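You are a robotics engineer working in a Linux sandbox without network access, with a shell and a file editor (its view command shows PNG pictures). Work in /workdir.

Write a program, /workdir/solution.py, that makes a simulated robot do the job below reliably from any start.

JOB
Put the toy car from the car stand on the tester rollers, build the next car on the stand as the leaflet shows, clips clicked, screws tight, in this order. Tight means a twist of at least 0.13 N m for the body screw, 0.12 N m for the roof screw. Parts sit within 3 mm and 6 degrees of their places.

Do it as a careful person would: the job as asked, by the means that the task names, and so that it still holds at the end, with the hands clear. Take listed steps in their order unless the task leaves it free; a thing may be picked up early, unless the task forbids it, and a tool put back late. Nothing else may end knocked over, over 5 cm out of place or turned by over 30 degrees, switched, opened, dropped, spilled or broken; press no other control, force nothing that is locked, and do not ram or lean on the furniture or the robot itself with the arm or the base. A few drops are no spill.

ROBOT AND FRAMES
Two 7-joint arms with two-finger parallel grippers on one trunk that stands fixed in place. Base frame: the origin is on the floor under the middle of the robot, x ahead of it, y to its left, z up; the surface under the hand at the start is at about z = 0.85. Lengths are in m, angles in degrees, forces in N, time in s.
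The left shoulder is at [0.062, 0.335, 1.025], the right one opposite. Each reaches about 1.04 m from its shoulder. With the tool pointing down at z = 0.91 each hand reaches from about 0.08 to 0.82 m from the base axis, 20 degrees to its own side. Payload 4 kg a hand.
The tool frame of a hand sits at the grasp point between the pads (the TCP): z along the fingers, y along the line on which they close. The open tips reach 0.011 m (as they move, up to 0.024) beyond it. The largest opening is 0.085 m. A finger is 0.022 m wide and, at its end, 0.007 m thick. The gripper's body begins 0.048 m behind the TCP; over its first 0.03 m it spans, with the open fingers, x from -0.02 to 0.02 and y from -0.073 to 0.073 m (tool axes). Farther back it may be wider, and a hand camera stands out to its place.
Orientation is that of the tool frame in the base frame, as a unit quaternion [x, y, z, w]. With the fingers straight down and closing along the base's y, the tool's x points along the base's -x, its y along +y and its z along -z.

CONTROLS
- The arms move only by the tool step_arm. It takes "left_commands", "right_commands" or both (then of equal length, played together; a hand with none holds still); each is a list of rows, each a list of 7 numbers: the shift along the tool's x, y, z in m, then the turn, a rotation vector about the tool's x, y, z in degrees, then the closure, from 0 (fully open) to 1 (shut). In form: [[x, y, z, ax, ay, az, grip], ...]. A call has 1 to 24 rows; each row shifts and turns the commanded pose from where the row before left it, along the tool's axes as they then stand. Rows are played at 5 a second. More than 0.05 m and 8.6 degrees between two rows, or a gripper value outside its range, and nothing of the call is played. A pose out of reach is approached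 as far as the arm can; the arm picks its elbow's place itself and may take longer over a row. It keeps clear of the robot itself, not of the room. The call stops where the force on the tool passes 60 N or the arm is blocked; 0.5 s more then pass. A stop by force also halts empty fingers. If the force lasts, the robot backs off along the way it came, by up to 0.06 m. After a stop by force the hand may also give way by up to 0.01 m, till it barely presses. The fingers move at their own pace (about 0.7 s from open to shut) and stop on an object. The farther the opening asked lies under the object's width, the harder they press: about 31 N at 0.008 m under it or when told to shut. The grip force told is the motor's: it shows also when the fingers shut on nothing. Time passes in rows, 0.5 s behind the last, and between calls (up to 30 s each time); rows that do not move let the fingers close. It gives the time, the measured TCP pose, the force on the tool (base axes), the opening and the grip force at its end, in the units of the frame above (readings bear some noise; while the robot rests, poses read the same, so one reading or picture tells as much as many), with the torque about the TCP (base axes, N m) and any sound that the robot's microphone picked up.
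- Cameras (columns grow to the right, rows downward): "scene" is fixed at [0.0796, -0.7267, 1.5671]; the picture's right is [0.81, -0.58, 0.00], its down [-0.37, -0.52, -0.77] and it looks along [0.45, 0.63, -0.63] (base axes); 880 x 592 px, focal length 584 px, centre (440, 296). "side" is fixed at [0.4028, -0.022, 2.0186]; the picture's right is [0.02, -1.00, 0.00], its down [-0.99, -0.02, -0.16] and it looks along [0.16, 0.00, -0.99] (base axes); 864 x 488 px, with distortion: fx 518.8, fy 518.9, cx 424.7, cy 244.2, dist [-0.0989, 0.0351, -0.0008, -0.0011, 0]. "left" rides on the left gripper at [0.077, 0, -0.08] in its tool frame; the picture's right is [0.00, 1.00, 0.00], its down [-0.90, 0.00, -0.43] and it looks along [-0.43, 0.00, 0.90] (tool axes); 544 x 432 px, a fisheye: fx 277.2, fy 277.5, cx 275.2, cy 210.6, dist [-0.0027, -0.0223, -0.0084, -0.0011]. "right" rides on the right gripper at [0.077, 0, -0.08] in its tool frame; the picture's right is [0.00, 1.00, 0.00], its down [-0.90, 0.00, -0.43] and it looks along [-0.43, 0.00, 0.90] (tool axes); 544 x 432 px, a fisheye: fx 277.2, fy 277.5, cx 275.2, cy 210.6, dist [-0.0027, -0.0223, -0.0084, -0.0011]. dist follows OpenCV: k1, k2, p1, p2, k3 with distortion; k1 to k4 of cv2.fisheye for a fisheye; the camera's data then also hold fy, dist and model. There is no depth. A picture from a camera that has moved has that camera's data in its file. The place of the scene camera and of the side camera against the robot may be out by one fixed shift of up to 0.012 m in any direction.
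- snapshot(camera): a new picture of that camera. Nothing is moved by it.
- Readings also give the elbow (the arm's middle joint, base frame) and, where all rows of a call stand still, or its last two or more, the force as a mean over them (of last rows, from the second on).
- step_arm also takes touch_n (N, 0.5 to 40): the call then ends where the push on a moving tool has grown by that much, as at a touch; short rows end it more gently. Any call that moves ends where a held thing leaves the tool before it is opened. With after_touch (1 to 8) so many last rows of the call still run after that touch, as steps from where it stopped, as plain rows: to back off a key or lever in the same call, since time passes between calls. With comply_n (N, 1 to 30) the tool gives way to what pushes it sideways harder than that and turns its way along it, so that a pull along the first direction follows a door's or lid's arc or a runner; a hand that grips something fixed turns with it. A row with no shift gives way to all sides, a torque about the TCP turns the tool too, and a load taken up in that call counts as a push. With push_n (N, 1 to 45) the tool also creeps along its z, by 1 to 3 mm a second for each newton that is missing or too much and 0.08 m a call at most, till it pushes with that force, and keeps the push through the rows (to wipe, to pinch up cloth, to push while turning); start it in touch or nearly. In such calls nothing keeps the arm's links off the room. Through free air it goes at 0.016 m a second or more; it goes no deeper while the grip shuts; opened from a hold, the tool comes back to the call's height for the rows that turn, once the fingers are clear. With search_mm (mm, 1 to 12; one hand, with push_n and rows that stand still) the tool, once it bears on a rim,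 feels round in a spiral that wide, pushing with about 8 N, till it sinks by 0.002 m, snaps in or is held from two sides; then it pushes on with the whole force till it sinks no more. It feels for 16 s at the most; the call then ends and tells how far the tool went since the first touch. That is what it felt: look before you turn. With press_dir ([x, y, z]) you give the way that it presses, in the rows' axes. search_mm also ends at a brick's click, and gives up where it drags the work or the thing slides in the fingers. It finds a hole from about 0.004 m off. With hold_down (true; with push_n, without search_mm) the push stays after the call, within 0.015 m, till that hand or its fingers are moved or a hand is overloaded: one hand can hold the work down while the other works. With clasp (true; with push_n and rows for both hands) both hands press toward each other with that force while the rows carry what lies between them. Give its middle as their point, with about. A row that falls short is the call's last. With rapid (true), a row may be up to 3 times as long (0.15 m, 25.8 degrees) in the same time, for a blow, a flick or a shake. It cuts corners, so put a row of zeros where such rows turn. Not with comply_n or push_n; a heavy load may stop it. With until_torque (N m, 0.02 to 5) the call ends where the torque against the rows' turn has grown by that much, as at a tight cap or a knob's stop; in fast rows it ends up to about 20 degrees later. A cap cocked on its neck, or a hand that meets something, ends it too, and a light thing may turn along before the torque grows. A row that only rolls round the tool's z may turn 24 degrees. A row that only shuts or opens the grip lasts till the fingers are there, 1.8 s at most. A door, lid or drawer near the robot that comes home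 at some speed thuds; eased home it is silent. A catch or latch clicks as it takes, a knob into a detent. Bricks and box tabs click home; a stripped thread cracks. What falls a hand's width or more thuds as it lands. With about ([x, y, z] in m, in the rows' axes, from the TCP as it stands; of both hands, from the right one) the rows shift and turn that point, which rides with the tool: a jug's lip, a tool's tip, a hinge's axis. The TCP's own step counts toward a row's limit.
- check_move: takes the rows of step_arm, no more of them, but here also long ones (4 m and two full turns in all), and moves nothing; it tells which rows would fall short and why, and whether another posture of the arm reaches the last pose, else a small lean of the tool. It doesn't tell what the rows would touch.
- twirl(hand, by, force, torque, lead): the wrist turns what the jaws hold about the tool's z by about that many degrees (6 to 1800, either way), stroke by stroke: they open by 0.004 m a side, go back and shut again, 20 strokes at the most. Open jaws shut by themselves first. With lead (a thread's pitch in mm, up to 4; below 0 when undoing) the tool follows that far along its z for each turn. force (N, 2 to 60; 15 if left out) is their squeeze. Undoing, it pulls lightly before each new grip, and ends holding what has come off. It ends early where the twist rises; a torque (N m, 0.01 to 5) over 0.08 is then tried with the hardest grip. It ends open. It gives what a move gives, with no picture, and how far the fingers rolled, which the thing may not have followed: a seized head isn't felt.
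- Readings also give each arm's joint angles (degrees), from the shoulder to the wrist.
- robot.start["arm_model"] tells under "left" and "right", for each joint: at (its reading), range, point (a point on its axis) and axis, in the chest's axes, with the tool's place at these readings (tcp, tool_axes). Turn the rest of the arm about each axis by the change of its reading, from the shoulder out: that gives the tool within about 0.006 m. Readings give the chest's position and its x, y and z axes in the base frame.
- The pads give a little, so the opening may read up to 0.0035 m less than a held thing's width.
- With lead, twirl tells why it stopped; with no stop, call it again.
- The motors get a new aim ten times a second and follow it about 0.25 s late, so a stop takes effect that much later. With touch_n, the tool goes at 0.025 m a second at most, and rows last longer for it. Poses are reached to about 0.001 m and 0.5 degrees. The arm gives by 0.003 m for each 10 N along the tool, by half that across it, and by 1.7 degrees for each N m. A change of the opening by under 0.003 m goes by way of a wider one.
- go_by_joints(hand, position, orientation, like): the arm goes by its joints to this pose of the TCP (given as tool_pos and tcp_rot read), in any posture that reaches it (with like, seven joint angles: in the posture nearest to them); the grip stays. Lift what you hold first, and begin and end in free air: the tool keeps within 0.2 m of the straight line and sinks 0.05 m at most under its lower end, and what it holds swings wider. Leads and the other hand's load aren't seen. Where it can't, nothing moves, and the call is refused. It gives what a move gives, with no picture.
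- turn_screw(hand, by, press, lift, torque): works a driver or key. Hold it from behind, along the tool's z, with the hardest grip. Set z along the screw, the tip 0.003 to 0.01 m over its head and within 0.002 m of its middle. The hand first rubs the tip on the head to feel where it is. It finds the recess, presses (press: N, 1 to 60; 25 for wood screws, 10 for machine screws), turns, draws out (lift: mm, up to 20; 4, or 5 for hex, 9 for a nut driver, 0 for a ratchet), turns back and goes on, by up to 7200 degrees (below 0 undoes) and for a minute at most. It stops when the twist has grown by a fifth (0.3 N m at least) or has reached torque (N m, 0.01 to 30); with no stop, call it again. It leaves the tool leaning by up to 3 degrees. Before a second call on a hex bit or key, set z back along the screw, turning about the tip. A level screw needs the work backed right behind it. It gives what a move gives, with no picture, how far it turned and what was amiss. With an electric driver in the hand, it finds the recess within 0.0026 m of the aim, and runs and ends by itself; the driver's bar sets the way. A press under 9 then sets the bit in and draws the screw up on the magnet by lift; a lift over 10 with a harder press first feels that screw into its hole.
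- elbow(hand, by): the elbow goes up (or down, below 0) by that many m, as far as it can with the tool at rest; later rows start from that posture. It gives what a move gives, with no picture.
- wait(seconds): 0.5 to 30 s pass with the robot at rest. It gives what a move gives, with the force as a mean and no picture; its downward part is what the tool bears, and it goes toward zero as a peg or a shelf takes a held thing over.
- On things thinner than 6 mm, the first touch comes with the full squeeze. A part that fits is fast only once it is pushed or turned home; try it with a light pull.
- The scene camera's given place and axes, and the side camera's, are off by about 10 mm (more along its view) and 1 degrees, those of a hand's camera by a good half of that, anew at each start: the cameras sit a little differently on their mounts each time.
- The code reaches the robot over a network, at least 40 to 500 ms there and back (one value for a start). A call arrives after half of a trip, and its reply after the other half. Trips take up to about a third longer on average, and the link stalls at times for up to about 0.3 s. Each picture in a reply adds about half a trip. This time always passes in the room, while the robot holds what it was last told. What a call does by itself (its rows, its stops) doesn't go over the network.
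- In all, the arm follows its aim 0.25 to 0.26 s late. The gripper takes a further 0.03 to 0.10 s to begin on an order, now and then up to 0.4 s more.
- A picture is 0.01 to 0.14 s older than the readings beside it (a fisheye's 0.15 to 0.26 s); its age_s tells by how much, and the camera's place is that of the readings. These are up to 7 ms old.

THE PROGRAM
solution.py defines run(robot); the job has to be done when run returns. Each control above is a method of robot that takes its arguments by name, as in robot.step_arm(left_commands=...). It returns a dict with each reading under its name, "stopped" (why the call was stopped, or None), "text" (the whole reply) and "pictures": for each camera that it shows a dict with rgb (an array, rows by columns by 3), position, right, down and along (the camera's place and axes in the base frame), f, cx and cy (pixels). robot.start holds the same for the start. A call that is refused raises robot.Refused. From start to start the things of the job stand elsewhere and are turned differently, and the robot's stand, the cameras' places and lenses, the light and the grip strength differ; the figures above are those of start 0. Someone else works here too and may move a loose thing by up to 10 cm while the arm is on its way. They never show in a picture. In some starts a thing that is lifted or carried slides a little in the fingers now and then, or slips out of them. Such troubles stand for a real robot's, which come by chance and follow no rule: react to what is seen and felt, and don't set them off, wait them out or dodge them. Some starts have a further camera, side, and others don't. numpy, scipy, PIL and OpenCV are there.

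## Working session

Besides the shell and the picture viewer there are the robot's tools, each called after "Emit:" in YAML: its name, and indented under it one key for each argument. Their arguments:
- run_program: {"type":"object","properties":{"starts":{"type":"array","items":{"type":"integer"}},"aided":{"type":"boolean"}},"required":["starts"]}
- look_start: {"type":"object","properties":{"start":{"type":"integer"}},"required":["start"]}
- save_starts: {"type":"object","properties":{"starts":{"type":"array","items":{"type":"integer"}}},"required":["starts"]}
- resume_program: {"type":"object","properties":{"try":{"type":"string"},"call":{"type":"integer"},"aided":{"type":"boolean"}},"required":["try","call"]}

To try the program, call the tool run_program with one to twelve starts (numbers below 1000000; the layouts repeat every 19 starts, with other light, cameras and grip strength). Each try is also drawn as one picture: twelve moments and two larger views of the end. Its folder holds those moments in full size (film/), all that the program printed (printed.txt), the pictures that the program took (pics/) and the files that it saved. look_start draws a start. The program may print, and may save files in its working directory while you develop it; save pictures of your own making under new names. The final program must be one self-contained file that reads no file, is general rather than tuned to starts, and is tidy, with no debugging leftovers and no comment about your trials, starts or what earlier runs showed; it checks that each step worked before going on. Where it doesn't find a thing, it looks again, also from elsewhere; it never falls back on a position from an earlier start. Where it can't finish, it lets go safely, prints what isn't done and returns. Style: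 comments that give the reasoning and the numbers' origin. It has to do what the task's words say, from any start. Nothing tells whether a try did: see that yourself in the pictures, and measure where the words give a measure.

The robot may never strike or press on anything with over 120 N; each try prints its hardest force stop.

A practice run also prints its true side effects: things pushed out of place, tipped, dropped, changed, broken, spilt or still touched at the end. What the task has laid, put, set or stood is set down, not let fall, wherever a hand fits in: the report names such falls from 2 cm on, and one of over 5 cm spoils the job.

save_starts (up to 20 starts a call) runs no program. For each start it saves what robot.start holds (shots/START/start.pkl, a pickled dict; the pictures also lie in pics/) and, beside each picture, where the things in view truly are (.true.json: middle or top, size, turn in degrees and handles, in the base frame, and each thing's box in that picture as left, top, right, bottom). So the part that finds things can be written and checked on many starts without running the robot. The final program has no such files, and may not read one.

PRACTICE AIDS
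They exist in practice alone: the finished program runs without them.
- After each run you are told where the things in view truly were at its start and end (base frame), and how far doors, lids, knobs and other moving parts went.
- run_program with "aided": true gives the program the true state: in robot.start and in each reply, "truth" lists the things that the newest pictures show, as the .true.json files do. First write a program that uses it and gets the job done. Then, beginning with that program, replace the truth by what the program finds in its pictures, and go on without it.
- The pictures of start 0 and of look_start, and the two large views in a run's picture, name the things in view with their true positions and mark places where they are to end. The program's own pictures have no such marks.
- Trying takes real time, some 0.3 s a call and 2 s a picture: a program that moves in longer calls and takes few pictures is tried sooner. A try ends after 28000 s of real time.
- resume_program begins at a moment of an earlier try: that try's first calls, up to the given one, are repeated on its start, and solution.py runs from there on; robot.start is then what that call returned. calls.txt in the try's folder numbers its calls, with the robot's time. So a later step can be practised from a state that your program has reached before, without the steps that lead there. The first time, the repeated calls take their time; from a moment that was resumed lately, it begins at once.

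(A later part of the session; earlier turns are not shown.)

```bash
cd /workdir && ls dev dev/src && wc dev/src/*.py && cat dev/src/10_geometry.py dev/src/20_shapes.py
```

```text
dev:
a.png
b.png
ba.py
c.png
camlib.py
cover.py
e1.py
e1_old012.py
e1_old016.py
e2.py
ed.py
hook.py
hook2.py
lg.sh
lib0.py
lib1.py
mk.sh
mock.py
mosaic.py
mounts.pkl
seg.sh
sheet.py
show.py
src
src_019
src_020
src_021
src_old0
src_pre21
st.py
stress.py
sum2.py
t1.py
t10.py
t11.py
t12.py
t13.py
t14.py
t15.py
t16.py
t17.py
t18.py
t19.py
t2.py
t20.py
t21.py
t22.py
t23.py
t3.py
t4.py
t5.py
t6.py
t7.py
t8.py
t9.py
truth.py
vdev.py
x0.py
x1.py

dev/src:
10_geometry.py
20_shapes.py
30_vision.py
35_calibration.py
37_finding.py
40_arm.py
50_parts.py
60_bench.py
70_job.py
   244   1203   9467 dev/src/10_geometry.py
    99    886   5815 dev/src/20_shapes.py
   269   1781  14141 dev/src/30_vision.py
    69    390   3326 dev/src/35_calibration.py
   302   2215  16666 dev/src/37_finding.py
   246   1557  12214 dev/src/40_arm.py
   201   1660  12370 dev/src/50_parts.py
   251   1792  14547 dev/src/60_bench.py
   373   2129  18053 dev/src/70_job.py
  2054  13613 106599 total
import contextlib
import copy
import functools
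import itertools

import cv2
import numpy as np
from scipy.optimize import least_squares
from scipy.spatial.transform import Rotation

MM = 0.001
UP = np.array([0.0, 0.0, 1.0])


# ----------------------------------------------------------------------------
# Poses are 4 x 4 matrices, in metres.
# ----------------------------------------------------------------------------

def turn(vector):
    """The rotation matrix of a rotation vector given in degrees."""
    return Rotation.from_rotvec(np.radians(vector)).as_matrix()


def turn_vector(rot):
    return np.degrees(Rotation.from_matrix(rot).as_rotvec())


def frame(point=(0, 0, 0), rot=None, yaw=0.0):
    pose = np.eye(4)
    pose[:3, :3] = turn([0, 0, yaw]) if rot is None else rot
    pose[:3, 3] = point
    return pose


def offset(x=0.0, y=0.0, z=0.0, yaw=0.0):
    """A pose given in millimetres and degrees."""
    return frame(np.array([x, y, z]) * MM, yaw=yaw)


def inverse(pose):
    return frame(-pose[:3, :3].T @ pose[:3, 3], pose[:3, :3].T)


def apply(pose, points):
    return np.asarray(points, float) @ pose[:3, :3].T + pose[:3, 3]


def shifted(pose, shift):
    return frame(pose[:3, 3] + shift, pose[:3, :3])


def raised(pose, height):
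    return shifted(pose, UP * height)


def yaw_of(pose):
    return np.degrees(np.arctan2(pose[1, 0] - pose[0, 1], pose[0, 0] + pose[1, 1]))


def tilt_of(pose):
    return np.degrees(np.arccos(np.clip(pose[2, 2], -1, 1)))


def levelled(pose, z):
    return frame([*pose[:2, 3], z], yaw=yaw_of(pose))


def upright(pose):
    return tilt_of(pose) < 25


def wrap(angle, period=360.0):
    return (angle + period / 2) % period - period / 2


def unit(vectors):
    return vectors / (np.linalg.norm(vectors, axis=-1, keepdims=True) + 1e-12)


def first(pair):
    return pair[0]


def second(pair):
    return pair[1]


def flat_distance(a, b):
    return np.hypot(a[0] - b[0], a[1] - b[1])


class Shape:
    """A thing's outline, in millimetres in its own frame.

    boxes: (x0, x1, y0, y1, z0, z1). rods: (axis, centre, radius, from, to),
    the centre given in the two other coordinates. marks: lines of points that
    show on the surface. cores: boxes that only hide what lies behind them.
    """

    STEP = 2 * MM  # between edge samples: some 4 pixels in a close view

    def __init__(self, boxes=(), rods=(), marks=(), cores=()):
        self.boxes = np.array([*boxes, *cores], float).reshape(-1, 3, 2) * MM
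        self.rods = [(axis, np.array(centre) * MM, radius * MM, low * MM, high * MM)
                     for axis, centre, radius, low, high in rods]
        lines = [np.array(mark, float) * MM for mark in marks]
        self.hulls = [np.array(list(itertools.product(*box))) for box in self.boxes]
        for corners in self.hulls[:len(boxes)]:
            lines += [corners[[i, i | bit]] for i in range(8) for bit in (1, 2, 4) if not i & bit]
        for axis, centre, radius, low, high in rods:
            rims = [np.array(circle(axis, centre, radius, end)) * MM for end in (low, high)]
            lines += rims
            self.hulls.append(np.vstack(rims))
        samples = [self._sample(line) for line in lines] or [(np.zeros((0, 3)),) * 2]
        self.points, self.tangents = (np.vstack(part) for part in zip(*samples))
        self.corners = np.vstack(self.hulls or lines)
        self.low, self.high = self.corners.min(0), self.corners.max(0)
        self.middle = (self.low + self.high) / 2
        self.radius = np.linalg.norm(self.high - self.low) / 2

    def _sample(self, line):
        legs = np.diff(line, axis=0)
        ends = np.cumsum(np.linalg.norm(legs, axis=1))
        count = max(1, int(round(ends[-1] / self.STEP)))
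        at = (np.arange(count) + 0.5) * ends[-1] / count
        leg = np.searchsorted(ends, at)
        return line[leg + 1] - unit(legs[leg]) * (ends[leg] - at)[:, None], unit(legs[leg])

    def edges(self, eye):
        """Edge samples and their tangents, with the rods' flanks as seen from eye."""
        points, tangents = [self.points], [self.tangents]
        for axis, centre, radius, low, high in self.rods:
            away = np.delete(eye, axis) - centre
            share = radius / max(np.linalg.norm(away), radius)
            along, across = unit(away), unit(np.array([-away[1], away[0]]))
            for side in (-1, 1):
                foot = centre + radius * (share * along + side * np.sqrt(1 - share ** 2) * across)
                flank = self._sample(np.array([np.insert(foot, axis, end) for end in (low, high)]))
                points.append(flank[0])
                tangents.append(flank[1])
        return np.vstack(points), np.vstack(tangents)

    def distance(self, points):
        """From each point to the solid; below 0 inside it."""
        gaps = [np.maximum(box[:, 0] - points, points - box[:, 1]) for box in self.boxes]
        for axis, centre, radius, low, high in self.rods:
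            across = np.linalg.norm(np.delete(points, axis, axis=1) - centre, axis=1) - radius
            gaps.append(np.stack([across, np.maximum(low - points[:, axis], points[:, axis] - high)], 1))
        return np.min([np.linalg.norm(np.maximum(gap, 0), axis=1) + np.minimum(gap.max(1), 0) for gap in gaps], 0)

    def filling(self, step, inset=0.0):
        """Points that fill the solid, at most step apart, out to inset under its surface."""
        def stops(low, high):
            margin = min(inset, (high - low) / 3)
            return np.linspace(low + margin, high - margin, int(np.ceil((high - low) / step)) + 1)

        points = [point for box in self.boxes for point in itertools.product(*(stops(*side) for side in box))]
        for axis, centre, radius, low, high in self.rods:
            angles = np.linspace(0, 2 * np.pi, max(4, int(2 * np.pi * radius / step)), endpoint=False)
            ring = centre + max(radius - inset, 0) * np.stack([np.cos(angles), np.sin(angles)], 1)
            points += [np.insert(spot, axis, level) for spot in ring for level in stops(low, high)]
        return np.array(points)

    def crust(self):
        """Points all over the solid's surface."""
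        points = self.filling(4 * MM)
        return points[self.distance(points) > -MM]

    def cloud(self):
        """Fewer points, for checking a whole way."""
        return self.filling(12 * MM)

    def gap(self, pose, points, far=0.03):
        """How near the points come to the solid at pose; far at the most."""
        local = apply(inverse(pose), points)
        near = local[((local > self.low - far) & (local < self.high + far)).all(1)]
        return self.distance(near).min(initial=far)

    def lowest(self, pose):
        return apply(pose, self.corners)[:, 2].min()

    def hides(self, eye, points, skin=0.15 * MM):
        """Which of the points the solid, shrunk by skin, hides from eye."""
        ray = points - eye
        ray[np.abs(ray) < 1e-9] = 1e-9
        near = (self.boxes[:, :, 0] + skin - eye) / ray[:, None]
        far = (self.boxes[:, :, 1] - skin - eye) / ray[:, None]
        enter, leave = np.minimum(near, far).max(2), np.maximum(near, far).min(2)
        hidden = ((enter < leave) & (enter < 1) & (leave > 0)).any(1)
        for axis, centre, radius, low, high in self.rods:
            start, way = np.delete(eye, axis) - centre, np.delete(ray, axis, axis=1)
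            a, b = (way * way).sum(1), way @ start
            root = np.sqrt(np.maximum(b * b - a * (start @ start - (radius - skin) ** 2), 0))
            near = (low + skin - eye[axis]) / ray[:, axis]
            far = (high - skin - eye[axis]) / ray[:, axis]
            enter = np.maximum((-b - root) / a, np.minimum(near, far))
            leave = np.minimum((-b + root) / a, np.maximum(near, far))
            hidden |= (enter < leave) & (enter < 1) & (leave > 0)
        return hidden


class Group:
    """Shapes that move as one, for fitting. members: (shape, its pose in the group's frame)."""

    def __init__(self, members):
        self.members = members
        self.middle = apply(members[0][1], members[0][0].middle)

    def edges(self, eye):
        points, tangents = [], []
        for shape, pose in self.members:
            own = shape.edges(apply(inverse(pose), eye))
            points.append(apply(pose, own[0]))
            tangents.append(own[1] @ pose[:3, :3].T)
        return np.vstack(points), np.vstack(tangents)

    def hides(self, eye, points):
        return np.any([shape.hides(apply(inverse(pose), eye), apply(inverse(pose), points))
                       for shape, pose in self.members], 0)


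def circle(axis, centre, radius, level):
    angles = np.linspace(0, 2 * np.pi, 25)
    return [np.insert(np.array(centre) + radius * np.array([np.cos(a), np.sin(a)]), axis, level)
            for a in angles]


def block(width, length, low, high, x=0.0, y=0.0):
    return (x - width / 2, x + width / 2, y - length / 2, y + length / 2, low, high)


def prism(width, profile):
    """The edges of a solid whose side view has these corners (y, z)."""
    sides = (-width / 2, width / 2)
    return [*([(x, y, z) for y, z in profile + profile[:1]] for x in sides),
            *([(x, y, z) for x in sides] for y, z in profile)]


def outline(width, length, z, x=0.0, y=0.0):
    return [(x + i * width / 2, y + j * length / 2, z)
            for i, j in ((-1, -1), (1, -1), (1, 1), (-1, 1), (-1, -1))]


# ----------------------------------------------------------------------------
# The things of the job, measured in calibrated close-up pictures. Each frame
# has its origin under the middle of the thing, y to the car's rear, z up.
# ----------------------------------------------------------------------------

DECK = 5.3  # the chassis's top face, on which the parts sit
PEG_TOP = 14.0
FRONT_POST, REAR_POST = -28.9, 65.9
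PEGS = {"front axle": (0, -48.3), "dashboard": (0, -11.8), "horn": (0, 1.0),
        "left seat": (13.2, 19.5), "right seat": (-13.2, 19.5), "motor axle": (0, 47.3)}
PEG_SIZES = {"front axle": (10, 5), "dashboard": (21.5, 4), "horn": (14, 5),
             "left seat": (6.5, 6.5), "right seat": (6.5, 6.5), "motor axle": (18, 3.5)}


def socket(name):
    """The rim of the slot in a part's foot that takes its peg."""
    return [outline(*np.add(PEG_SIZES[name], 0.6), 0)]


CHASSIS = Shape(
    boxes=[*(block(*PEG_SIZES[name], DECK, PEG_TOP, *PEGS[name]) for name in PEGS),
           block(3, 39.3, 2, 13.5, 27.5, 1.5), block(3, 39.3, 2, 13.5, -27.5, 1.5),
           block(15, 55.3, 0, 2, 33, 1.6), block(15, 55.3, 0, 2, -33, 1.6)],
    rods=[(2, (0, FRONT_POST), 4.2, DECK, 28), (2, (0, REAR_POST), 4.2, DECK, 28)],
    marks=[*([(x, -62, DECK), (x, 71, DECK)] for x in (-25.3, 25.3)),
           *([(-18, y, 2), (18, y, 2)] for y in (-82.4, 82.4))],
    cores=[block(50, 133, 0, DECK, 0, 4.5), block(50, 164, 0, 2)])

STAND = Shape(
    boxes=[block(50, 4, -4, 7, 0, 88.3), block(50, 4, -4, 7, 0, -88.3),
           block(2, 28, -4, 4, 43.3), block(2, 28, -4, 4, -43.3)],
    marks=[*([(x, -86, 0), (x, 86, 0)] for x in (-25, 25)),
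           *([(25 * i, 14 * j, 0), (42 * i, 14 * j, 0)] for i in (-1, 1) for j in (-1, 1))],
    cores=[block(50, 172, -4, 0), block(84, 28, -4, 0)])


def axle_shape(width, length, height, y):
    return Shape(boxes=[block(width, length, 0, height)],
                 rods=[(0, (y, 4), 17, 31, 41), (0, (y, 4), 17, -41, -31)])


MOTOR_AXLE = axle_shape(36, 22, 20, 4)
FRONT_AXLE = axle_shape(30, 14, 18, 0)
HORN = Shape(boxes=[block(29.4, 11.4, 0, 16)])
BALLAST = Shape(rods=[(2, (0, 0), 9.5, 0, 16)], marks=[circle(2, (0, 0), 5.5, z) for z in (0, 16)])
SEAT = Shape(marks=prism(18.2, [(-9.7, 1), (9.7, 1), (9.7, 34.4), (5.5, 34.4), (5.5, 17.4), (-9.7, 17.4)]),
             cores=[block(18.2, 19.4, 0, 17.4), block(18.2, 4.2, 17.4, 34.4, 0, 7.6)])
DASHBOARD = Shape(boxes=[block(43.6, 8.4, 0, 34.4)], rods=[(1, (12.6, 27.5), 7, 6.2, 8.5)])
SHANK = 17.0
THREAD, PITCH = 4.0, 0.7  # an M4 screw; its head stands THREAD high when the thread first touches
SCREW_HEAD = (2, (0, 0), 7.5, SHANK, 28)
SCREW = Shape(rods=[SCREW_HEAD, (2, (0, 0), 2.4, 0.2, SHANK)])

ROOF_HOLE = 6.4
CHEVRON = [[(-14, y - 6.5, 7), (0, y, 7), (14, y - 6.5, 7)] for y in (-7.7, -4.9)]
# The lines of its underside lie a little inward, where they do not show from above.
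ROOF = Shape(marks=[*([(x, -15, z), (x, 15, z)] for x, z in ((-28.3, 7), (28.3, 7), (-27.8, 4.5), (27.8, 4.5))),
                    *([(-21, y, z), (21, y, z)] for y, z in ((-22.6, 7), (22.6, 7), (-22, 4.5), (22, 4.5))),
                    *(circle(2, (0, ROOF_HOLE), 3.3, z) for z in (4.5, 7)), *CHEVRON],
             cores=[block(56.6, 45, 4.5, 7), *(block(2.6, 30, 0, 7, x) for x in (-27, 27))])

# The body is rounded, so only its windows, cabin roof and screw holes give true edges.
BODY_FOOT, BOSS_TOP, CABIN_TOP = 3.0, 37.5, 51.0  # the foot's height is over the chassis's
ROOF_PLACE = (0, 18.2, 47.0)
BODY_CORES = [block(80, 130, 0, 24), block(56, 162, 0, 20), block(58, 130, 24, 35.5, 0, 6),
              block(51, 45.5, 36, CABIN_TOP, 0, 15.9)]
BODY = Shape(marks=[[(-24, -18, 36.6), (24, -18, 36.6)], [(-24, 50.6, 37), (24, 50.6, 37)],
                    *(circle(2, (0, y), 3.3, BOSS_TOP) for y in (FRONT_POST, REAR_POST)),
                    outline(51, 45.5, CABIN_TOP, 0, 15.9), circle(2, (0, 24.6), 3.3, CABIN_TOP)],
             cores=BODY_CORES)
CAR = Shape(marks=[[(-24, -17.7, 36.5), (24, -17.7, 36.5)], [(-24, 51.2, 35.6), (24, 51.2, 35.6)],
                   *([(x, 2.6, 54), (x, 32.6, 54)] for x in (-28.3, 28.3)),
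                   *([(-21, y, 54), (21, y, 54)] for y in (-5.8, 41)),
                   circle(2, (0, 24.6), 3, 54), circle(2, (0, FRONT_POST), 3, 38)],
            cores=[*BODY_CORES, block(55, 44, 48, 54, 0, ROOF_PLACE[1])])

# The tester's frame lies on the bench, with its control box toward -y.
ROLLER_TOP = 49.0
TESTER_CORES = [block(14, 194, 0, 61, -57.5), block(14, 194, 0, 61, 57.5), block(126, 80, 0, 35, 0, -140)]
TESTER = Shape(marks=[*(outline(14, 194, 61, x) for x in (-57.5, 57.5)),
                      *([(-48, y, 46.5), (48, y, 46.5)] for y in (-73, -25.5, 25.5, 73))],
               cores=TESTER_CORES)

# The parts' tray: a rim, a bar for screws, and rests for axles, chassis and roof.
TRAY_RIM = 12.0
TRAY_OUTLINE = outline(191, 495, TRAY_RIM)
TRAY = Shape(boxes=[block(20, 122, 4, 20, 44, 169), *(block(32, 22, 4, 19, 43.5, y) for y in (55, -10)),
                    *(block(50, 8, 4, 14, -46.5, y) for y in (200, 100))],
             marks=[TRAY_OUTLINE],
             cores=[*(block(5.2, 497, 0, TRAY_RIM, x) for x in (-94, 94)),
                    *(block(193, 5.2, 0, TRAY_RIM, 0, y) for y in (-246, 246)), block(40, 36, 4, 20, -46.5, -208)])
AXLE_RESTS = [offset(44, y, z, yaw) for y, z in ((215, 20), (170, 20), (125, 20), (55, 19), (-10, 19)) for yaw in (0, 180)]
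# Behind it stand bins and instruments, up to 55 mm high; the lane to the car stand is clear.
BACK_ROW = Shape(cores=[(104, 300, -450, -35, 52, 55), (190, 300, -35, 125, 52, 55)])

# The electric driver is not used, but it stands 0.21 m tall among the things.
DRIVER_CAP = (2, (0, 0), 18, 180, 208)
DRIVER = Shape(rods=[DRIVER_CAP], cores=[block(32, 32, 0, 180)])
```

```bash
cd /workdir && cat dev/src/30_vision.py dev/src/35_calibration.py dev/src/37_finding.py
```

```text
# ----------------------------------------------------------------------------
# Pictures, and fitting a shape's edges to them.
# ----------------------------------------------------------------------------

# The hand camera's nominal place in the tool frame (its axes: right, down, along).
CAMERA = frame([0.077, 0, -0.08], turn([0, -25.5, 0]) @ turn([0, 0, 90]))


def finger_reach(width):
    """How far the tips stand beyond the TCP: 11 mm open, 24 mm shut, on a 57 mm link."""
    return 0.024 - 0.057 + np.sqrt(0.057 ** 2 - ((width - 0.012) / 2) ** 2)


def hand_shape(width):
    """The fingers and, roughly, the linkage behind them, as far as they block the view."""
    inner, tip = width / 2 / MM, finger_reach(width) / MM
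    return Shape(cores=[(-12, 12, inner, inner + 14, tip - 45, tip),
                        (-12, 12, -inner - 14, -inner, tip - 45, tip),
                        (-20, 20, inner - 6, inner + 36, -70, tip - 38),
                        (-20, 20, -inner - 36, 6 - inner, -70, tip - 38),
                        (-22, 22, -75, 75, -150, -40)])


# Hue in degrees, saturation and value, each from low to high, once the light's cast is taken out.
COLOURS = {"red": ((-10, 8), (0.33, 1), (0.3, 2)),
           "brown": ((9, 24), (0.3, 0.65), (0.08, 0.8)),
           "orange": ((15, 28), (0.5, 1), (0.3, 2)),
           "tan": ((33, 50), (0.18, 0.37), (0.15, 2)),
           "yellow": ((41, 60), (0.45, 1), (0.3, 2)),
           "green": ((128, 155), (0.33, 0.7), (0.15, 2)),
           "teal": ((175, 202), (0.28, 0.6), (0.15, 0.75)),
           "blue": ((199, 222), (0.52, 1), (0.25, 2)),
           "dark": ((-360, 360), (0, 0.3), (0, 0.37)),
           "black": ((-360, 360), (0, 0.4), (0, 0.22)),
           "white": ((-360, 360), (0, 0.12), (0.75, 2)),
           "bare": ((-360, 360), (0, 0.19), (0.42, 2)),
           "grey": ((-360, 360), (0, 0.19), (0, 2))}

FAINT_EDGE = 0.03  # contrast per pixel that stands clear of the cameras' noise


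def packed(image, dtype):
    """A map of values up to 1 as integers: a survey keeps some hundreds of maps."""
    return np.round(image * np.iinfo(dtype).max).astype(dtype)


def unpacked(image):
    return image / np.float32(np.iinfo(image.dtype).max)


class View:
    """One picture of a hand's fisheye camera."""

    def __init__(self, picture, tcp, width, mount):
        # The camera's axes are told with more digits than the tool's quaternion.
        axes = np.array([picture["right"], picture["down"], picture["along"]], float).T
        self.tool = frame(tcp, Rotation.from_matrix(axes).as_matrix() @ CAMERA[:3, :3].T)
        self.nominal = self.tool @ CAMERA
        self.focal = np.array([picture["f"], picture.get("fy", picture["f"])])
        self.centre = np.array([picture["cx"], picture["cy"]])
        self.lens = np.array(picture["dist"], float)[:4]
        self.rgb = np.array(picture["rgb"], np.uint8)[:, :, :3]
        self.size = np.array(self.rgb.shape[1::-1])
        self.hand = hand_shape(width)
        self.tone = cv2.GaussianBlur(packed(unpacked(self.rgb), np.uint16), (0, 0), 0.6)
        self.maps = {}
        self.mount(mount)

    def mount(self, error):
        """Set the camera's true place, given the error of its mount."""
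        self.pose = self.nominal @ error
        self.eye = self.pose[:3, 3]

    def _bend(self, angle):
        k, square = self.lens, angle * angle
        return 1 + square * (k[0] + square * (k[1] + square * (k[2] + square * k[3])))

    def project(self, points):
        local = (points - self.eye) @ self.pose[:3, :3]
        radius = np.hypot(local[..., 0], local[..., 1]) + 1e-12
        angle = np.minimum(np.arctan2(radius, local[..., 2]), 1.4)
        return local[..., :2] * (angle * self._bend(angle) / radius)[..., None] * self.focal + self.centre

    def local_rays(self, pixels):
        plane = (np.asarray(pixels, float) - self.centre) / self.focal
        bent = np.linalg.norm(plane, axis=-1) + 1e-12
        angle = bent
        for _ in range(6):
            angle = np.minimum(bent / self._bend(angle), 1.4)
        return np.concatenate([plane * (np.sin(angle) / bent)[..., None], np.cos(angle)[..., None]], -1)

    def on_level(self, pixels, z):
        """Where the pixels' rays meet the level z."""
        rays = self.local_rays(pixels) @ self.pose[:3, :3].T
        return self.eye + rays * ((z - self.eye[2]) / np.minimum(rays[..., 2], -0.05))[..., None]

    def in_frame(self, pixels):
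        # The fisheye's image circle ends about one radian off its axis.
        return (((pixels > 3) & (pixels < self.size - 3)).all(-1)
                & (np.linalg.norm((pixels - self.centre) / self.focal, axis=-1) < 0.97))

    def sees(self, points, others=()):
        """Which points are in the picture and hidden neither by the hand nor by the others."""
        points = np.atleast_2d(points)
        seen = self.in_frame(self.project(points))
        for shape, pose in [(self.hand, self.tool), *others]:
            back = inverse(pose)
            seen &= ~shape.hides(apply(back, self.eye), apply(back, points))
        return seen

    def edges(self, shape, pose, others=()):
        """The shape's visible edge samples: points, their pixels, and normals in the picture."""
        points, tangents = shape.edges(apply(inverse(pose), self.eye))
        points, tangents = apply(pose, points), tangents @ pose[:3, :3].T
        pixels = self.project(points)
        along = self.project(points + tangents * MM) - pixels
        scale = self.focal[0] * MM / np.linalg.norm(points - self.eye, axis=1)
        # An edge seen end-on has no direction in the picture.
        keep = self.sees(points, [(shape, pose), *others]) & (np.linalg.norm(along, axis=1) > 0.3 * scale)
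        return points[keep], pixels[keep], unit(along[keep])[:, ::-1] * [1, -1]

    def read(self, image, pixels):
        grid = pixels.reshape(-1, pixels.shape[-2], 2).astype(np.float32)
        values = cv2.remap(image, grid[..., 0], grid[..., 1], cv2.INTER_LINEAR,
                           borderMode=cv2.BORDER_REPLICATE)
        return unpacked(values).reshape(pixels.shape[:-1] + image.shape[2:])

    def clear(self):
        """1 where a pixel shows the room, 0 where it shows the hand or lies outside the image circle."""
        pixels = np.stack(np.meshgrid(*(np.arange(4, side, 8) for side in self.size)), -1)
        points = apply(self.pose, 0.2 * self.local_rays(pixels)).reshape(-1, 3)
        seen = packed(self.sees(points).reshape(pixels.shape[:2]), np.uint8)
        return cv2.resize(cv2.erode(seen, np.ones((3, 3)), borderValue=0), tuple(self.size))

    def hsv(self):
        # Most of what is in view is grey or white, which gives the cast. Burnt-out white has none.
        tone = unpacked(self.tone)
        brightest, dimmest = tone.max(2), tone.min(2)
        grey = tone[(brightest > 0.25) & (brightest < 0.95) & (dimmest > 0.75 * brightest)]
        cast = np.median(grey / grey.mean(1, keepdims=True), 0) if len(grey) else np.ones(3)
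        share = np.clip((1 - dimmest) / 0.2, 0, 1)[..., None]
        hsv = cv2.cvtColor((tone / cast ** share).astype(np.float32), cv2.COLOR_RGB2HSV)
        hsv[..., 0] = wrap(hsv[..., 0] - 120) + 120
        hsv[..., 2] /= np.percentile(hsv[..., 2][self.clear > 127], 92)  # the white bench counts as 1
        return hsv.astype(np.float16)

    def shade(self):
        """Brightness, scaled so that edges in dark and light places count alike."""
        return packed(np.sqrt(np.minimum(self.hsv[..., 2] / np.float32(4), 1), dtype=np.float32), np.uint16)

    def likeness(self, colour):
        """How well each pixel has the colour, 0 to 1."""
        if colour not in self.maps:
            low, high = np.array(COLOURS[colour], np.float32).T
            inside = np.minimum(self.hsv - low, high - self.hsv) / np.float32([6, 0.08, 0.12])
            likeness = np.clip(inside + 1, 0, 1).prod(2)
            if colour == "grey":
                # Grey and white things show only by being lighter or darker than their ground.
                shade = cv2.cvtColor(self.rgb, cv2.COLOR_RGB2GRAY)
                ratio = (shade + np.float32(20)) / (cv2.medianBlur(shade, 51) + np.float32(20))
                likeness *= cv2.dilate(np.clip(np.abs(np.log(ratio)) / 0.2, 0, 1), np.ones((2, 2)))
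            self.maps[colour] = packed(likeness, np.uint8)
        return self.maps[colour]

    def edge_map(self):
        """Each pixel's edge as a vector: its clearness, at twice its normal's angle."""
        shade = np.sqrt(unpacked(self.tone))
        across, down = (cv2.Scharr(shade, -1, *order) / 32 for order in ((1, 0), (0, 1)))
        ways = np.stack([(across ** 2 - down ** 2).sum(2), (2 * across * down).sum(2)], -1)
        power = (across ** 2 + down ** 2).sum(2, keepdims=True)
        clearness = power / (power + FAINT_EDGE ** 2)
        return packed(cv2.GaussianBlur(clearness * ways / (power + 1e-9), (0, 0), 0.7), np.int16)

    def contrast(self, pixels, normals, reach):
        """Edge strength across each sample, every half pixel out to reach."""
        steps = np.arange(-2 * reach - 1, 2 * reach + 2) / 2
        line = pixels[:, None] + steps[:, None] * normals[:, None]
        aside = normals[:, None, ::-1] * [1, -1]
        profile = sum(self.read(self.tone, line + k * aside) for k in (-1, 0, 1)) / 3
        slope = np.linalg.norm(profile[:, 2:] - profile[:, :-2], axis=2)
        # Dark parts have faint edges; scale by the local brightness, the same along a profile.
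        return steps[1:-1], slope / np.sqrt(profile.mean((1, 2)) + 0.05)[:, None]


def find_edges(view, pixels, normals, reach):
    """For each sample, the offset in pixels to the best edge nearby, and how clear that is."""
    steps, strength = view.contrast(pixels, normals, reach + 1)
    peak = (strength[:, 1:-1] >= strength[:, :-2]) & (strength[:, 1:-1] > strength[:, 2:])
    merit = peak * np.sqrt(strength[:, 1:-1]) * np.exp(-0.5 * (steps[1:-1] / (0.7 * reach)) ** 2)
    rows, best = np.arange(len(pixels)), merit.argmax(1)
    before, at, after = (strength[rows, best + k] for k in range(3))
    fraction = 0.25 * (before - after) / np.minimum(before - 2 * at + after, -1e-6)
    clear = peak[rows, best] * at ** 2 / (at ** 2 + FAINT_EDGE ** 2)
    return steps[best + 1] + np.clip(fraction, -0.25, 0.25), clear


def doubled(normals):
    """Unit vectors at twice the normals' angles, as in an edge map: an edge has no front or back."""
    return np.stack([normals[:, 0] ** 2 - normals[:, 1] ** 2, 2 * normals.prod(1)], 1)


def slide(shape, pose, views, spans, others=()):
    """The pose, shifted by up to spans (mm, along its own axes) to where most of its edges show."""
    shifts = 1.5 * MM * np.array(list(itertools.product(*(np.arange(-(span // 1.5), span // 1.5 + 1) for span in spans))))
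    merit = np.zeros(len(shifts))
    for view in views:
        samples = view.edges(shape, pose, others)
        points, pixels, normals = (part[::3 if len(shifts) > 100 else 1] for part in samples)
        if len(points) > 2:
            drift = np.stack([view.project(points + axis * MM) - pixels for axis in pose[:3, :3].T]) / MM
            edges = view.read(view.edge_map, pixels + np.tensordot(shifts, drift, 1))
            merit += np.tensordot(edges, doubled(normals), 2)
    return pose @ frame(shifts[merit.argmax()]) if merit.any() else pose


def sag(shape, pose, view, most):
    """By how much, up to most, the shape's edges show lower than its pose has them."""
    points, _, normals = view.edges(shape, pose)
    if len(points) < 10:
        return 0.0
    drops = np.arange(-1.5 * MM, most, 0.5 * MM)
    edges = view.read(view.edge_map, view.project(points - drops[:, None, None] * UP))
    return drops[np.tensordot(edges, doubled(normals), 2).argmax()]


def fit(shape, pose, views, slack, reaches=(5, 3, 2, 2), others=(), axes=np.eye(3), prior=None):
    """Refine a pose until the shape's edges lie on edges in the views.

    slack: how far it may stray from prior (default: the first pose), in mm
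    along and degrees about axes. Returns the pose and the share of the
    visible edges that were found, 0 to 1.
    """
    prior = pose if prior is None else prior
    stiffness = 1 / (np.array(slack, float) * np.repeat([MM, np.pi / 180], 3)) ** 2
    quality = 0.0
    for reach in reaches:
        middle = apply(pose, shape.middle)
        rows, offsets, weights = [], [], []
        for view in views:
            points, pixels, normals = view.edges(shape, pose, others)
            if len(points) < 3:
                continue
            shift, clear = find_edges(view, pixels, normals, reach)
            pull = np.stack([((view.project(points + axis * 1e-4) - pixels) * normals).sum(1)
                             for axis in np.eye(3)], 1) / 1e-4
            rows.append(np.hstack([pull @ axes, np.cross(points - middle, pull) @ axes]))
            offsets.append(shift)
            weights.append(clear)
        if not rows:
            return pose, 0.0
        rows, offsets, weights = np.vstack(rows), np.concatenate(offsets), np.concatenate(weights)
        strayed = np.concatenate([(middle - apply(prior, shape.middle)) @ axes,
                                  np.radians(turn_vector(pose[:3, :3] @ prior[:3, :3].T)) @ axes])
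        step = np.zeros(6)
        for scale in np.array([0.8, 0.5, 0.35, 0.3]) * reach:
            # Neighbouring samples share their errors, so each counts as one pixel uncertain.
            robust = weights / (1 + ((offsets - rows @ step) / scale) ** 2) ** 2
            step = np.linalg.solve((rows.T * robust) @ rows + np.diag(stiffness),
                                   (rows.T * robust) @ offsets - stiffness * strayed)
        spin = turn(np.degrees(axes @ step[3:]))
        pose = frame(middle + axes @ step[:3] + spin @ (pose[:3, 3] - middle), spin @ pose[:3, :3])
        quality = float(np.mean(weights * np.exp(-0.5 * ((offsets - rows @ step) / 0.8) ** 2)))
    return pose, quality



# ----------------------------------------------------------------------------
# The hand cameras sit up to about 12 mm and 1 degree off their told places,
# far more than the parts' play. Spots seen from several poses give the error.
# ----------------------------------------------------------------------------

BENCH = 0.85


def square(middle, half):
    """An area, as (x0, x1, y0, y1)."""
    return middle[0] - half, middle[0] + half, middle[1] - half, middle[1] + half


def level_grid(area, cell):
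    """The x and y of a grid's cells; x runs along the rows."""
    return np.stack(np.meshgrid(np.arange(*area[:2], cell), np.arange(*area[2:], cell)), -1)


def at_height(flat, z):
    return np.concatenate([flat, np.full(flat.shape[:-1] + (1,), z)], -1)


def landmarks(view):
    """SIFT spots of the view, redrawn as from straight above so that all views look alike."""
< truncated lines 296-369 >
...to end.
        reach = 6 * self.cell
        around = np.random.default_rng(0).uniform(skin.low - reach, skin.high + reach, (2000, 3))
        self.halo = around[np.abs(skin.distance(around) - 4 * self.cell) < 2 * self.cell][:400]
        self.large = shape.radius > 0.04
        # Few things lie toppled, and with so many more poses to choose from one fits by chance.
        self.toppled_odds = 0.8
        self.rests = sorted((self.resting(turn(vector)) for vector in [(0, 0, 0), *falls]), key=tilt_of)
        # The turns that leave it looking much the same, and the finer ones worth a try from close by.
        size = skin.high - skin.low
        self.guises = self.turns_about(self.centre, [rot for rot in Rotation.create_group("O").as_matrix()
                                                     if np.abs(np.abs(rot) @ size - size).max() < size.max() / 4])
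        yaws = range(0, 360, 30) if symmetry == ROUND else () if pivot is None else (0, 180)
        self.swings = self.turns_about(self.centre if pivot is None else np.array(pivot) * MM,
                                       [turn([0, 0, yaw]) @ turn([swing, 0, 0]) for swing in range(0, 360, 30) for yaw in yaws])

    def turns_about(self, point, rots):
        """The turns about a point, as poses, without those that the symmetry makes the same."""
        kept = [np.eye(3)]
        for rot in rots:
            if all(tilt_of(other.T @ rot) > 1 or abs(wrap(yaw_of(other.T @ rot), 360 / self.symmetry)) > 1 for other in kept):
                kept.append(rot)
        return [frame(point, rot) @ frame(-point) for rot in kept[1:]]

    def may_lie(self, pose):
        """Whether a pose is within 50 degrees of a way in which the thing lies still."""
        return max(twin[2, :3] @ rest[2, :3] for twin in self.twins(pose) for rest in self.rests) > 0.64

    def resting(self, rot):
        """The pose with this orientation that has the skin over the origin and the lowest point at 0."""
        centre = rot @ self.centre
        return frame([-centre[0], -centre[1], -(self.shape.corners @ rot[2]).min()], rot)

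    def but(self, **changes):
        kind = copy.copy(self)
        vars(kind).update(changes)
        return kind

    def swung(self, pose, vector):
        """The pose, turned about the thing's centre by a rotation vector in its own axes."""
        return pose @ frame(self.centre, turn(vector)) @ frame(-self.centre)

    def turned(self, rest, step):
        """The resting pose in all yaws that look different."""
        return [frame(yaw=yaw) @ rest for yaw in np.arange(0, 360 / self.symmetry if upright(rest) else 360, step)]

    def pattern(self, pose):
        """Points that count for the colour and against it, with their weights."""
        skin, halo = apply(pose, self.skin), apply(pose, self.halo)
        halo = halo[halo[:, 2] > skin[:, 2].mean()]  # lower ones may lie behind the thing in every view
        weights = np.repeat([1 / len(skin), -0.6 / len(halo)], [len(skin), len(halo)])
        return np.vstack([skin, halo]), weights

    def twins(self, pose):
        """All poses that look like this one."""
        if self.symmetry == ROUND and abs(pose[2, 2]) < 0.9:
            pose = pose @ frame(yaw=-np.degrees(np.arctan2(pose[2, 0], pose[2, 1])))  # x level, as in its rest
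        return [pose @ frame(yaw=360 * k / self.symmetry) for k in range(self.symmetry)]


def trust(view, points, pixels):
    """A view's say about points: none where the hand hides them, more where they are near."""
    return view.read(view.clear, pixels) * 0.25 / np.linalg.norm(points - view.eye, axis=-1)


def consensus(views, colour, points):
    """How well the views agree that the points have the colour, 0 to 1."""
    total, weight = 0.0, 0.4  # so that one far view alone cannot be sure
    for view in views:
        pixels = view.project(points)
        say = trust(view, points, pixels)
        total, weight = total + say * view.read(view.likeness(colour), pixels), weight + say
    return total / weight


def edge_field(views, area, cell, z):
    """The edges that lie on a level, as complex numbers: clearness, and twice the normal's angle."""
    coarse = 8
    few = at_height(level_grid(area, cell * coarse), z)
    size = (few.shape[1] * coarse, few.shape[0] * coarse)
    field, clutter, weight = 0.0, 0.0, 0.5
    for view in views:
        pixels = view.project(few)
        say = cv2.resize(trust(view, few, pixels).astype(np.float32) ** 2, size)
        shade = 2 * view.read(view.shade, cv2.resize(pixels, size))
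        slope = (cv2.Scharr(shade, -1, 1, 0) + 1j * cv2.Scharr(shade, -1, 0, 1)) / 32 * MM / cell
        edge = say * slope ** 2 / (np.abs(slope) ** 2 + (0.4 * FAINT_EDGE) ** 2)
        field, clutter, weight = field + edge, clutter + np.abs(edge), weight + say
    return cv2.resize(few[..., :2], size), field / weight, clutter / weight


def best_views(views, point, count, others=()):
    """The nearest views that show the point."""
    showing = [view for view in views if view.sees(point, others)[0]]
    return sorted(showing, key=lambda view: np.linalg.norm(view.eye - point))[:count]


def summits(response, span, least):
    """The rows and columns of a map's peaks, the highest first."""
    peaks = np.argwhere((response == cv2.dilate(response, np.ones((span, span)))) & (response > least))
    return [tuple(peak) for peak in peaks[np.argsort(-response[tuple(peaks.T)])]]


def colour_spots(kind, views, area, rests):
    """Places where a patch of the kind's colour and outline stands out."""
    cell = max(2 * kind.cell, 3.5 * MM)
    grid = level_grid(area, cell)
    heights = BENCH + np.linspace(*kind.levels, 3) * MM + apply(rests[0], kind.centre)[2]
    agreed = np.max([consensus(views, kind.colour, at_height(grid, z)) for z in heights], 0).astype(np.float32)
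    agreed = cv2.GaussianBlur(agreed, (0, 0), 0.7)
    bins = (np.arange(-16, 18) - 0.5) * cell
    response = 0.0
    for rest in rests:
        for pose in kind.turned(rest, 15):
            points, weights = kind.pattern(pose)
            kernel = np.histogram2d(points[:, 1], points[:, 0], bins, weights=weights)[0]
            response = np.maximum(response, cv2.filter2D(agreed, -1, kernel, borderType=cv2.BORDER_CONSTANT))
    return [grid[peak] for peak in summits(response, 7, 0.1)]


def ring_poses(kind, views, area):
    """Poses of an upright round thing at which the circles on its top show."""
    cell = 1.25 * MM
    steps = np.arange(-11, 12) * cell / MM
    around = steps + 1j * steps[:, None]
    band = sum(np.exp(-0.5 * (np.abs(around) - radius) ** 2) / radius for radius in kind.rings)
    kernel = band / band.sum() * np.exp(2j * np.angle(around))
    levels, responses = np.arange(kind.levels[0], kind.levels[1] + 1, 4), []
    for level in levels:
        grid, field, _ = edge_field(views, area, cell, BENCH + level * MM + kind.shape.high[2])
        responses.append(sum(cv2.filter2D(part(field), -1, part(kernel)) for part in (np.real, np.imag)))
    best = np.argmax(responses, 0)
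    return [frame([*grid[peak], BENCH + levels[best[peak]] * MM])
            for peak in summits(np.max(responses, 0), 11, 0.15)]


def attitudes(kind, views, spot, rests):
    """The poses near a spot that best fill the space of the kind's colour, best first."""
    cell, play = kind.cell, np.arange(-4, 5)
    half = cell * (np.ceil(np.linalg.norm(kind.halo - kind.centre, axis=1).max() / cell) + play[-1] + 1)
    flat = level_grid(square(spot, half), cell)
    lifts = np.arange(int(np.ceil(np.ptp(kind.levels) * MM / cell)) + 1)
    heights = np.concatenate([kind.pattern(rest)[0][:, 2] for rest in rests])
    floor, corner = BENCH + kind.levels[0] * MM, np.array([-half, -half, heights.min()])
    space = np.array([consensus(views, kind.colour, at_height(flat, floor + corner[2] + k * cell))
                      for k in range(int(np.ptp(heights) / cell) + len(lifts) + 1)])
    shifts = np.array(list(itertools.product(play, play, lifts)))
    strides = np.array([1, space.shape[2], space.shape[1] * space.shape[2]])
    found = []
    for rest in rests:
        scores, poses = [], []
        for pose in kind.turned(rest, 5 if kind.large else 15):
            points, weights = kind.pattern(pose)
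            cells = np.round((points - corner) / cell).astype(int)
            filled = space.ravel()[(shifts @ strides)[:, None] + cells @ strides] @ weights
            scores.append(filled.max())
            poses.append(shifted(pose, np.array([*spot, floor]) + cell * shifts[filled.argmax()]))
        scores = np.array(scores)
        found += [(scores[k], poses[k])
                  for k in np.flatnonzero((scores >= np.roll(scores, 1)) & (scores >= np.roll(scores, -1)))]
    found.sort(key=first, reverse=True)
    return [pose for filled, pose in found[:3 + len(rests)] if filled > max(0.15, 0.75 * found[0][0])]


def resemblance(kind, pose, views, others):
    """How well colours and signs at a pose suit the kind: about 1 if they do, more if its signs show."""
    # Grey is all around, so it proves less than a colour does.
    match = 0.8 if kind.rings else np.sqrt(consensus(views, kind.colour, apply(pose, kind.skin)).mean())
    screens = [(kind.shape, pose), *others]
    undecided = [0.5] * 5  # so that a few samples cannot turn the vote
    if kind.accent:
        colour, points = kind.accent[0], apply(pose, np.array(kind.accent[1]) * MM)
        votes = [view.read(view.likeness(colour), view.project(points))[view.sees(points, screens)] for view in views]
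        match *= 0.5 + 0.5 * np.concatenate([*votes, undecided]).mean()
    if kind.signs:
        samples = [(view, *view.edges(kind.signs, pose, screens)[1:]) for view in views]
        votes = [find_edges(*sample, 1)[1] for sample in samples if len(sample[1])]
        match *= 0.6 + 0.8 * np.concatenate([*votes, undecided]).mean()
    return match


def refine(kind, pose, views, others=()):
    """Fit a rough pose. Returns a score from 0 to 1, for which edges and colour both count, and the pose."""
    middle = apply(pose, kind.shape.middle)
    beside = [(shape, place) for shape, place in others if flat_distance(place[:3, 3], middle) < shape.radius + 0.08]
    near = best_views(views, middle, 5, beside)
    if len(near) < 2:
        return 0.0, pose
    tilt, lift = kind.tilt if upright(pose) else LOOSE, min(6, np.ptp(kind.levels))
    slack = (5, 5, lift + 0.05, tilt, tilt, 10)
    if kind.large:
        # Its many parallel edges trap the fit, which still gets the angles about right.
        pose, _ = fit(kind.shape, pose, near, slack, (6, 4), beside)
        pose = slide(kind.shape, pose, near, (9, 18, lift), beside)
    elif tilt == LOOSE:
        pose = slide(kind.shape, pose, near, (4.5, 4.5, 4.5), beside)
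    pose, quality = fit(kind.shape, pose, near, slack, (4, 3, 2, 2), beside)
    return quality * resemblance(kind, pose, near, beside) * (1 if upright(pose) else kind.toppled_odds), pose


def either_way(kind, best, views, others, guises):
    """Try the poses that a fit confuses with the best one.

    Most things look much alike from both ends or on their head, a square one
    from all sides. One that has fallen may lie askew or lean on something.
    """
    poses = filter(kind.may_lie, (best[1] @ guise for guise in guises))
    best = max([best, *(refine(kind, pose, views, others) for pose in poses)], key=first)
    for _ in range(3 if kind.tilt == LOOSE or not upright(best[1]) else 0):
        score, pose = best
        askew = (kind.swung(pose, angle * axis) for angle in (-12, 12) for axis in np.eye(3))
        best = max([best, *(refine(kind, start, views, others) for start in askew)], key=first)
        if best[0] < 1.03 * score:
            break
    return best


def settled(kind, best, views, others):
    """An upright pose that was free to lean, made level unless the lean fits clearly better."""
    score, pose = best
    plain = refine(kind, kind.swung(pose, turn_vector(pose[:3, :3].T @ turn([0, 0, yaw_of(pose)]))), views, others)
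    return best if tilt_of(pose) > 3 and score > 1.2 * plain[0] else plain


def find(kind, views, area, others=()):
    """Things of this kind in the area, as (score, pose), best first. others are known (shape, pose)."""
    height = BENCH + np.mean(kind.levels) * MM + kind.centre[2]

    def vacant(spot):
        return all(shape.distance(apply(inverse(pose), [[*spot, max(height, apply(pose, shape.middle)[2])]]))[0] > 3 * MM
                   for shape, pose in others)

    groups = []
    if kind.rings:
        groups += [[pose] for pose in ring_poses(kind, views, area) if vacant(pose[:2, 3])][:10]
    rests = kind.rests[1:] if kind.rings else kind.rests
    if rests:
        for spot in list(filter(vacant, colour_spots(kind, views, area, rests)))[:12 if kind.rings else 4]:
            near = best_views(views, apply(rests[0], kind.centre) + [*spot, BENCH + kind.levels[0] * MM], 5)
            groups.append(attitudes(kind, near, spot, rests) if len(near) > 1 else [])
    found = [max((refine(kind, pose, views, others) for pose in poses), key=first) for poses in groups if poses]
    found = [either_way(kind, entry, views, others, kind.guises)
             for entry in found if entry[0] > 0.6 * max(map(first, found))]
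    return distinct(kind, found, [pose for shape, pose in others if shape is kind.shape])


def distinct(kind, found, taken=()):
    """The finds, best first, without those that lie where a better one or a taken pose does."""
    kept = [(None, pose) for pose in taken]
    for score, pose in sorted(found, key=first, reverse=True):
        if all(flat_distance(apply(pose, kind.centre), apply(other, kind.centre)) > 12 * MM for _, other in kept):
            kept.append((score, pose))
    return kept[len(taken):]


def find_tray(views, area):
    """The tray's pose, or None. It is grey on grey and full of things, but its long rim shows."""
    cell, rim = 2.5 * MM, Shape(marks=[TRAY_OUTLINE])
    grid, field, _ = edge_field(views, area, cell, BENCH + TRAY_RIM * MM)
    bins = (np.arange(-110, 112) - 0.5) * cell
    rough = []
    for yaw in np.arange(-12, 13):  # it lies along the bench's front
        points, tangents = (part @ turn([0, 0, yaw]).T for part in (rim.points, rim.tangents))
        kernels = [np.histogram2d(points[:, 1], points[:, 0], bins, weights=-part)[0] for part in doubled(tangents[:, :2]).T]
        response = sum(cv2.filter2D(part, -1, kernel, borderType=cv2.BORDER_CONSTANT)
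                       for part, kernel in zip((field.real, field.imag), kernels))
        rough.append((response.max(), frame([*grid.reshape(-1, 2)[response.argmax()], BENCH], yaw=yaw)))
    # Its fixtures tell its ends apart.
    fits = [fit(TRAY, pose @ frame(yaw=yaw), views, (3, 3, 0.05, 0.05, 0.05, 1), (5, 3, 2))
            for _, pose in sorted(rough, key=first)[-3:] for yaw in (0, 180)]
    pose, quality = max(fits, key=second)
    return pose if quality > 0.25 else None
```

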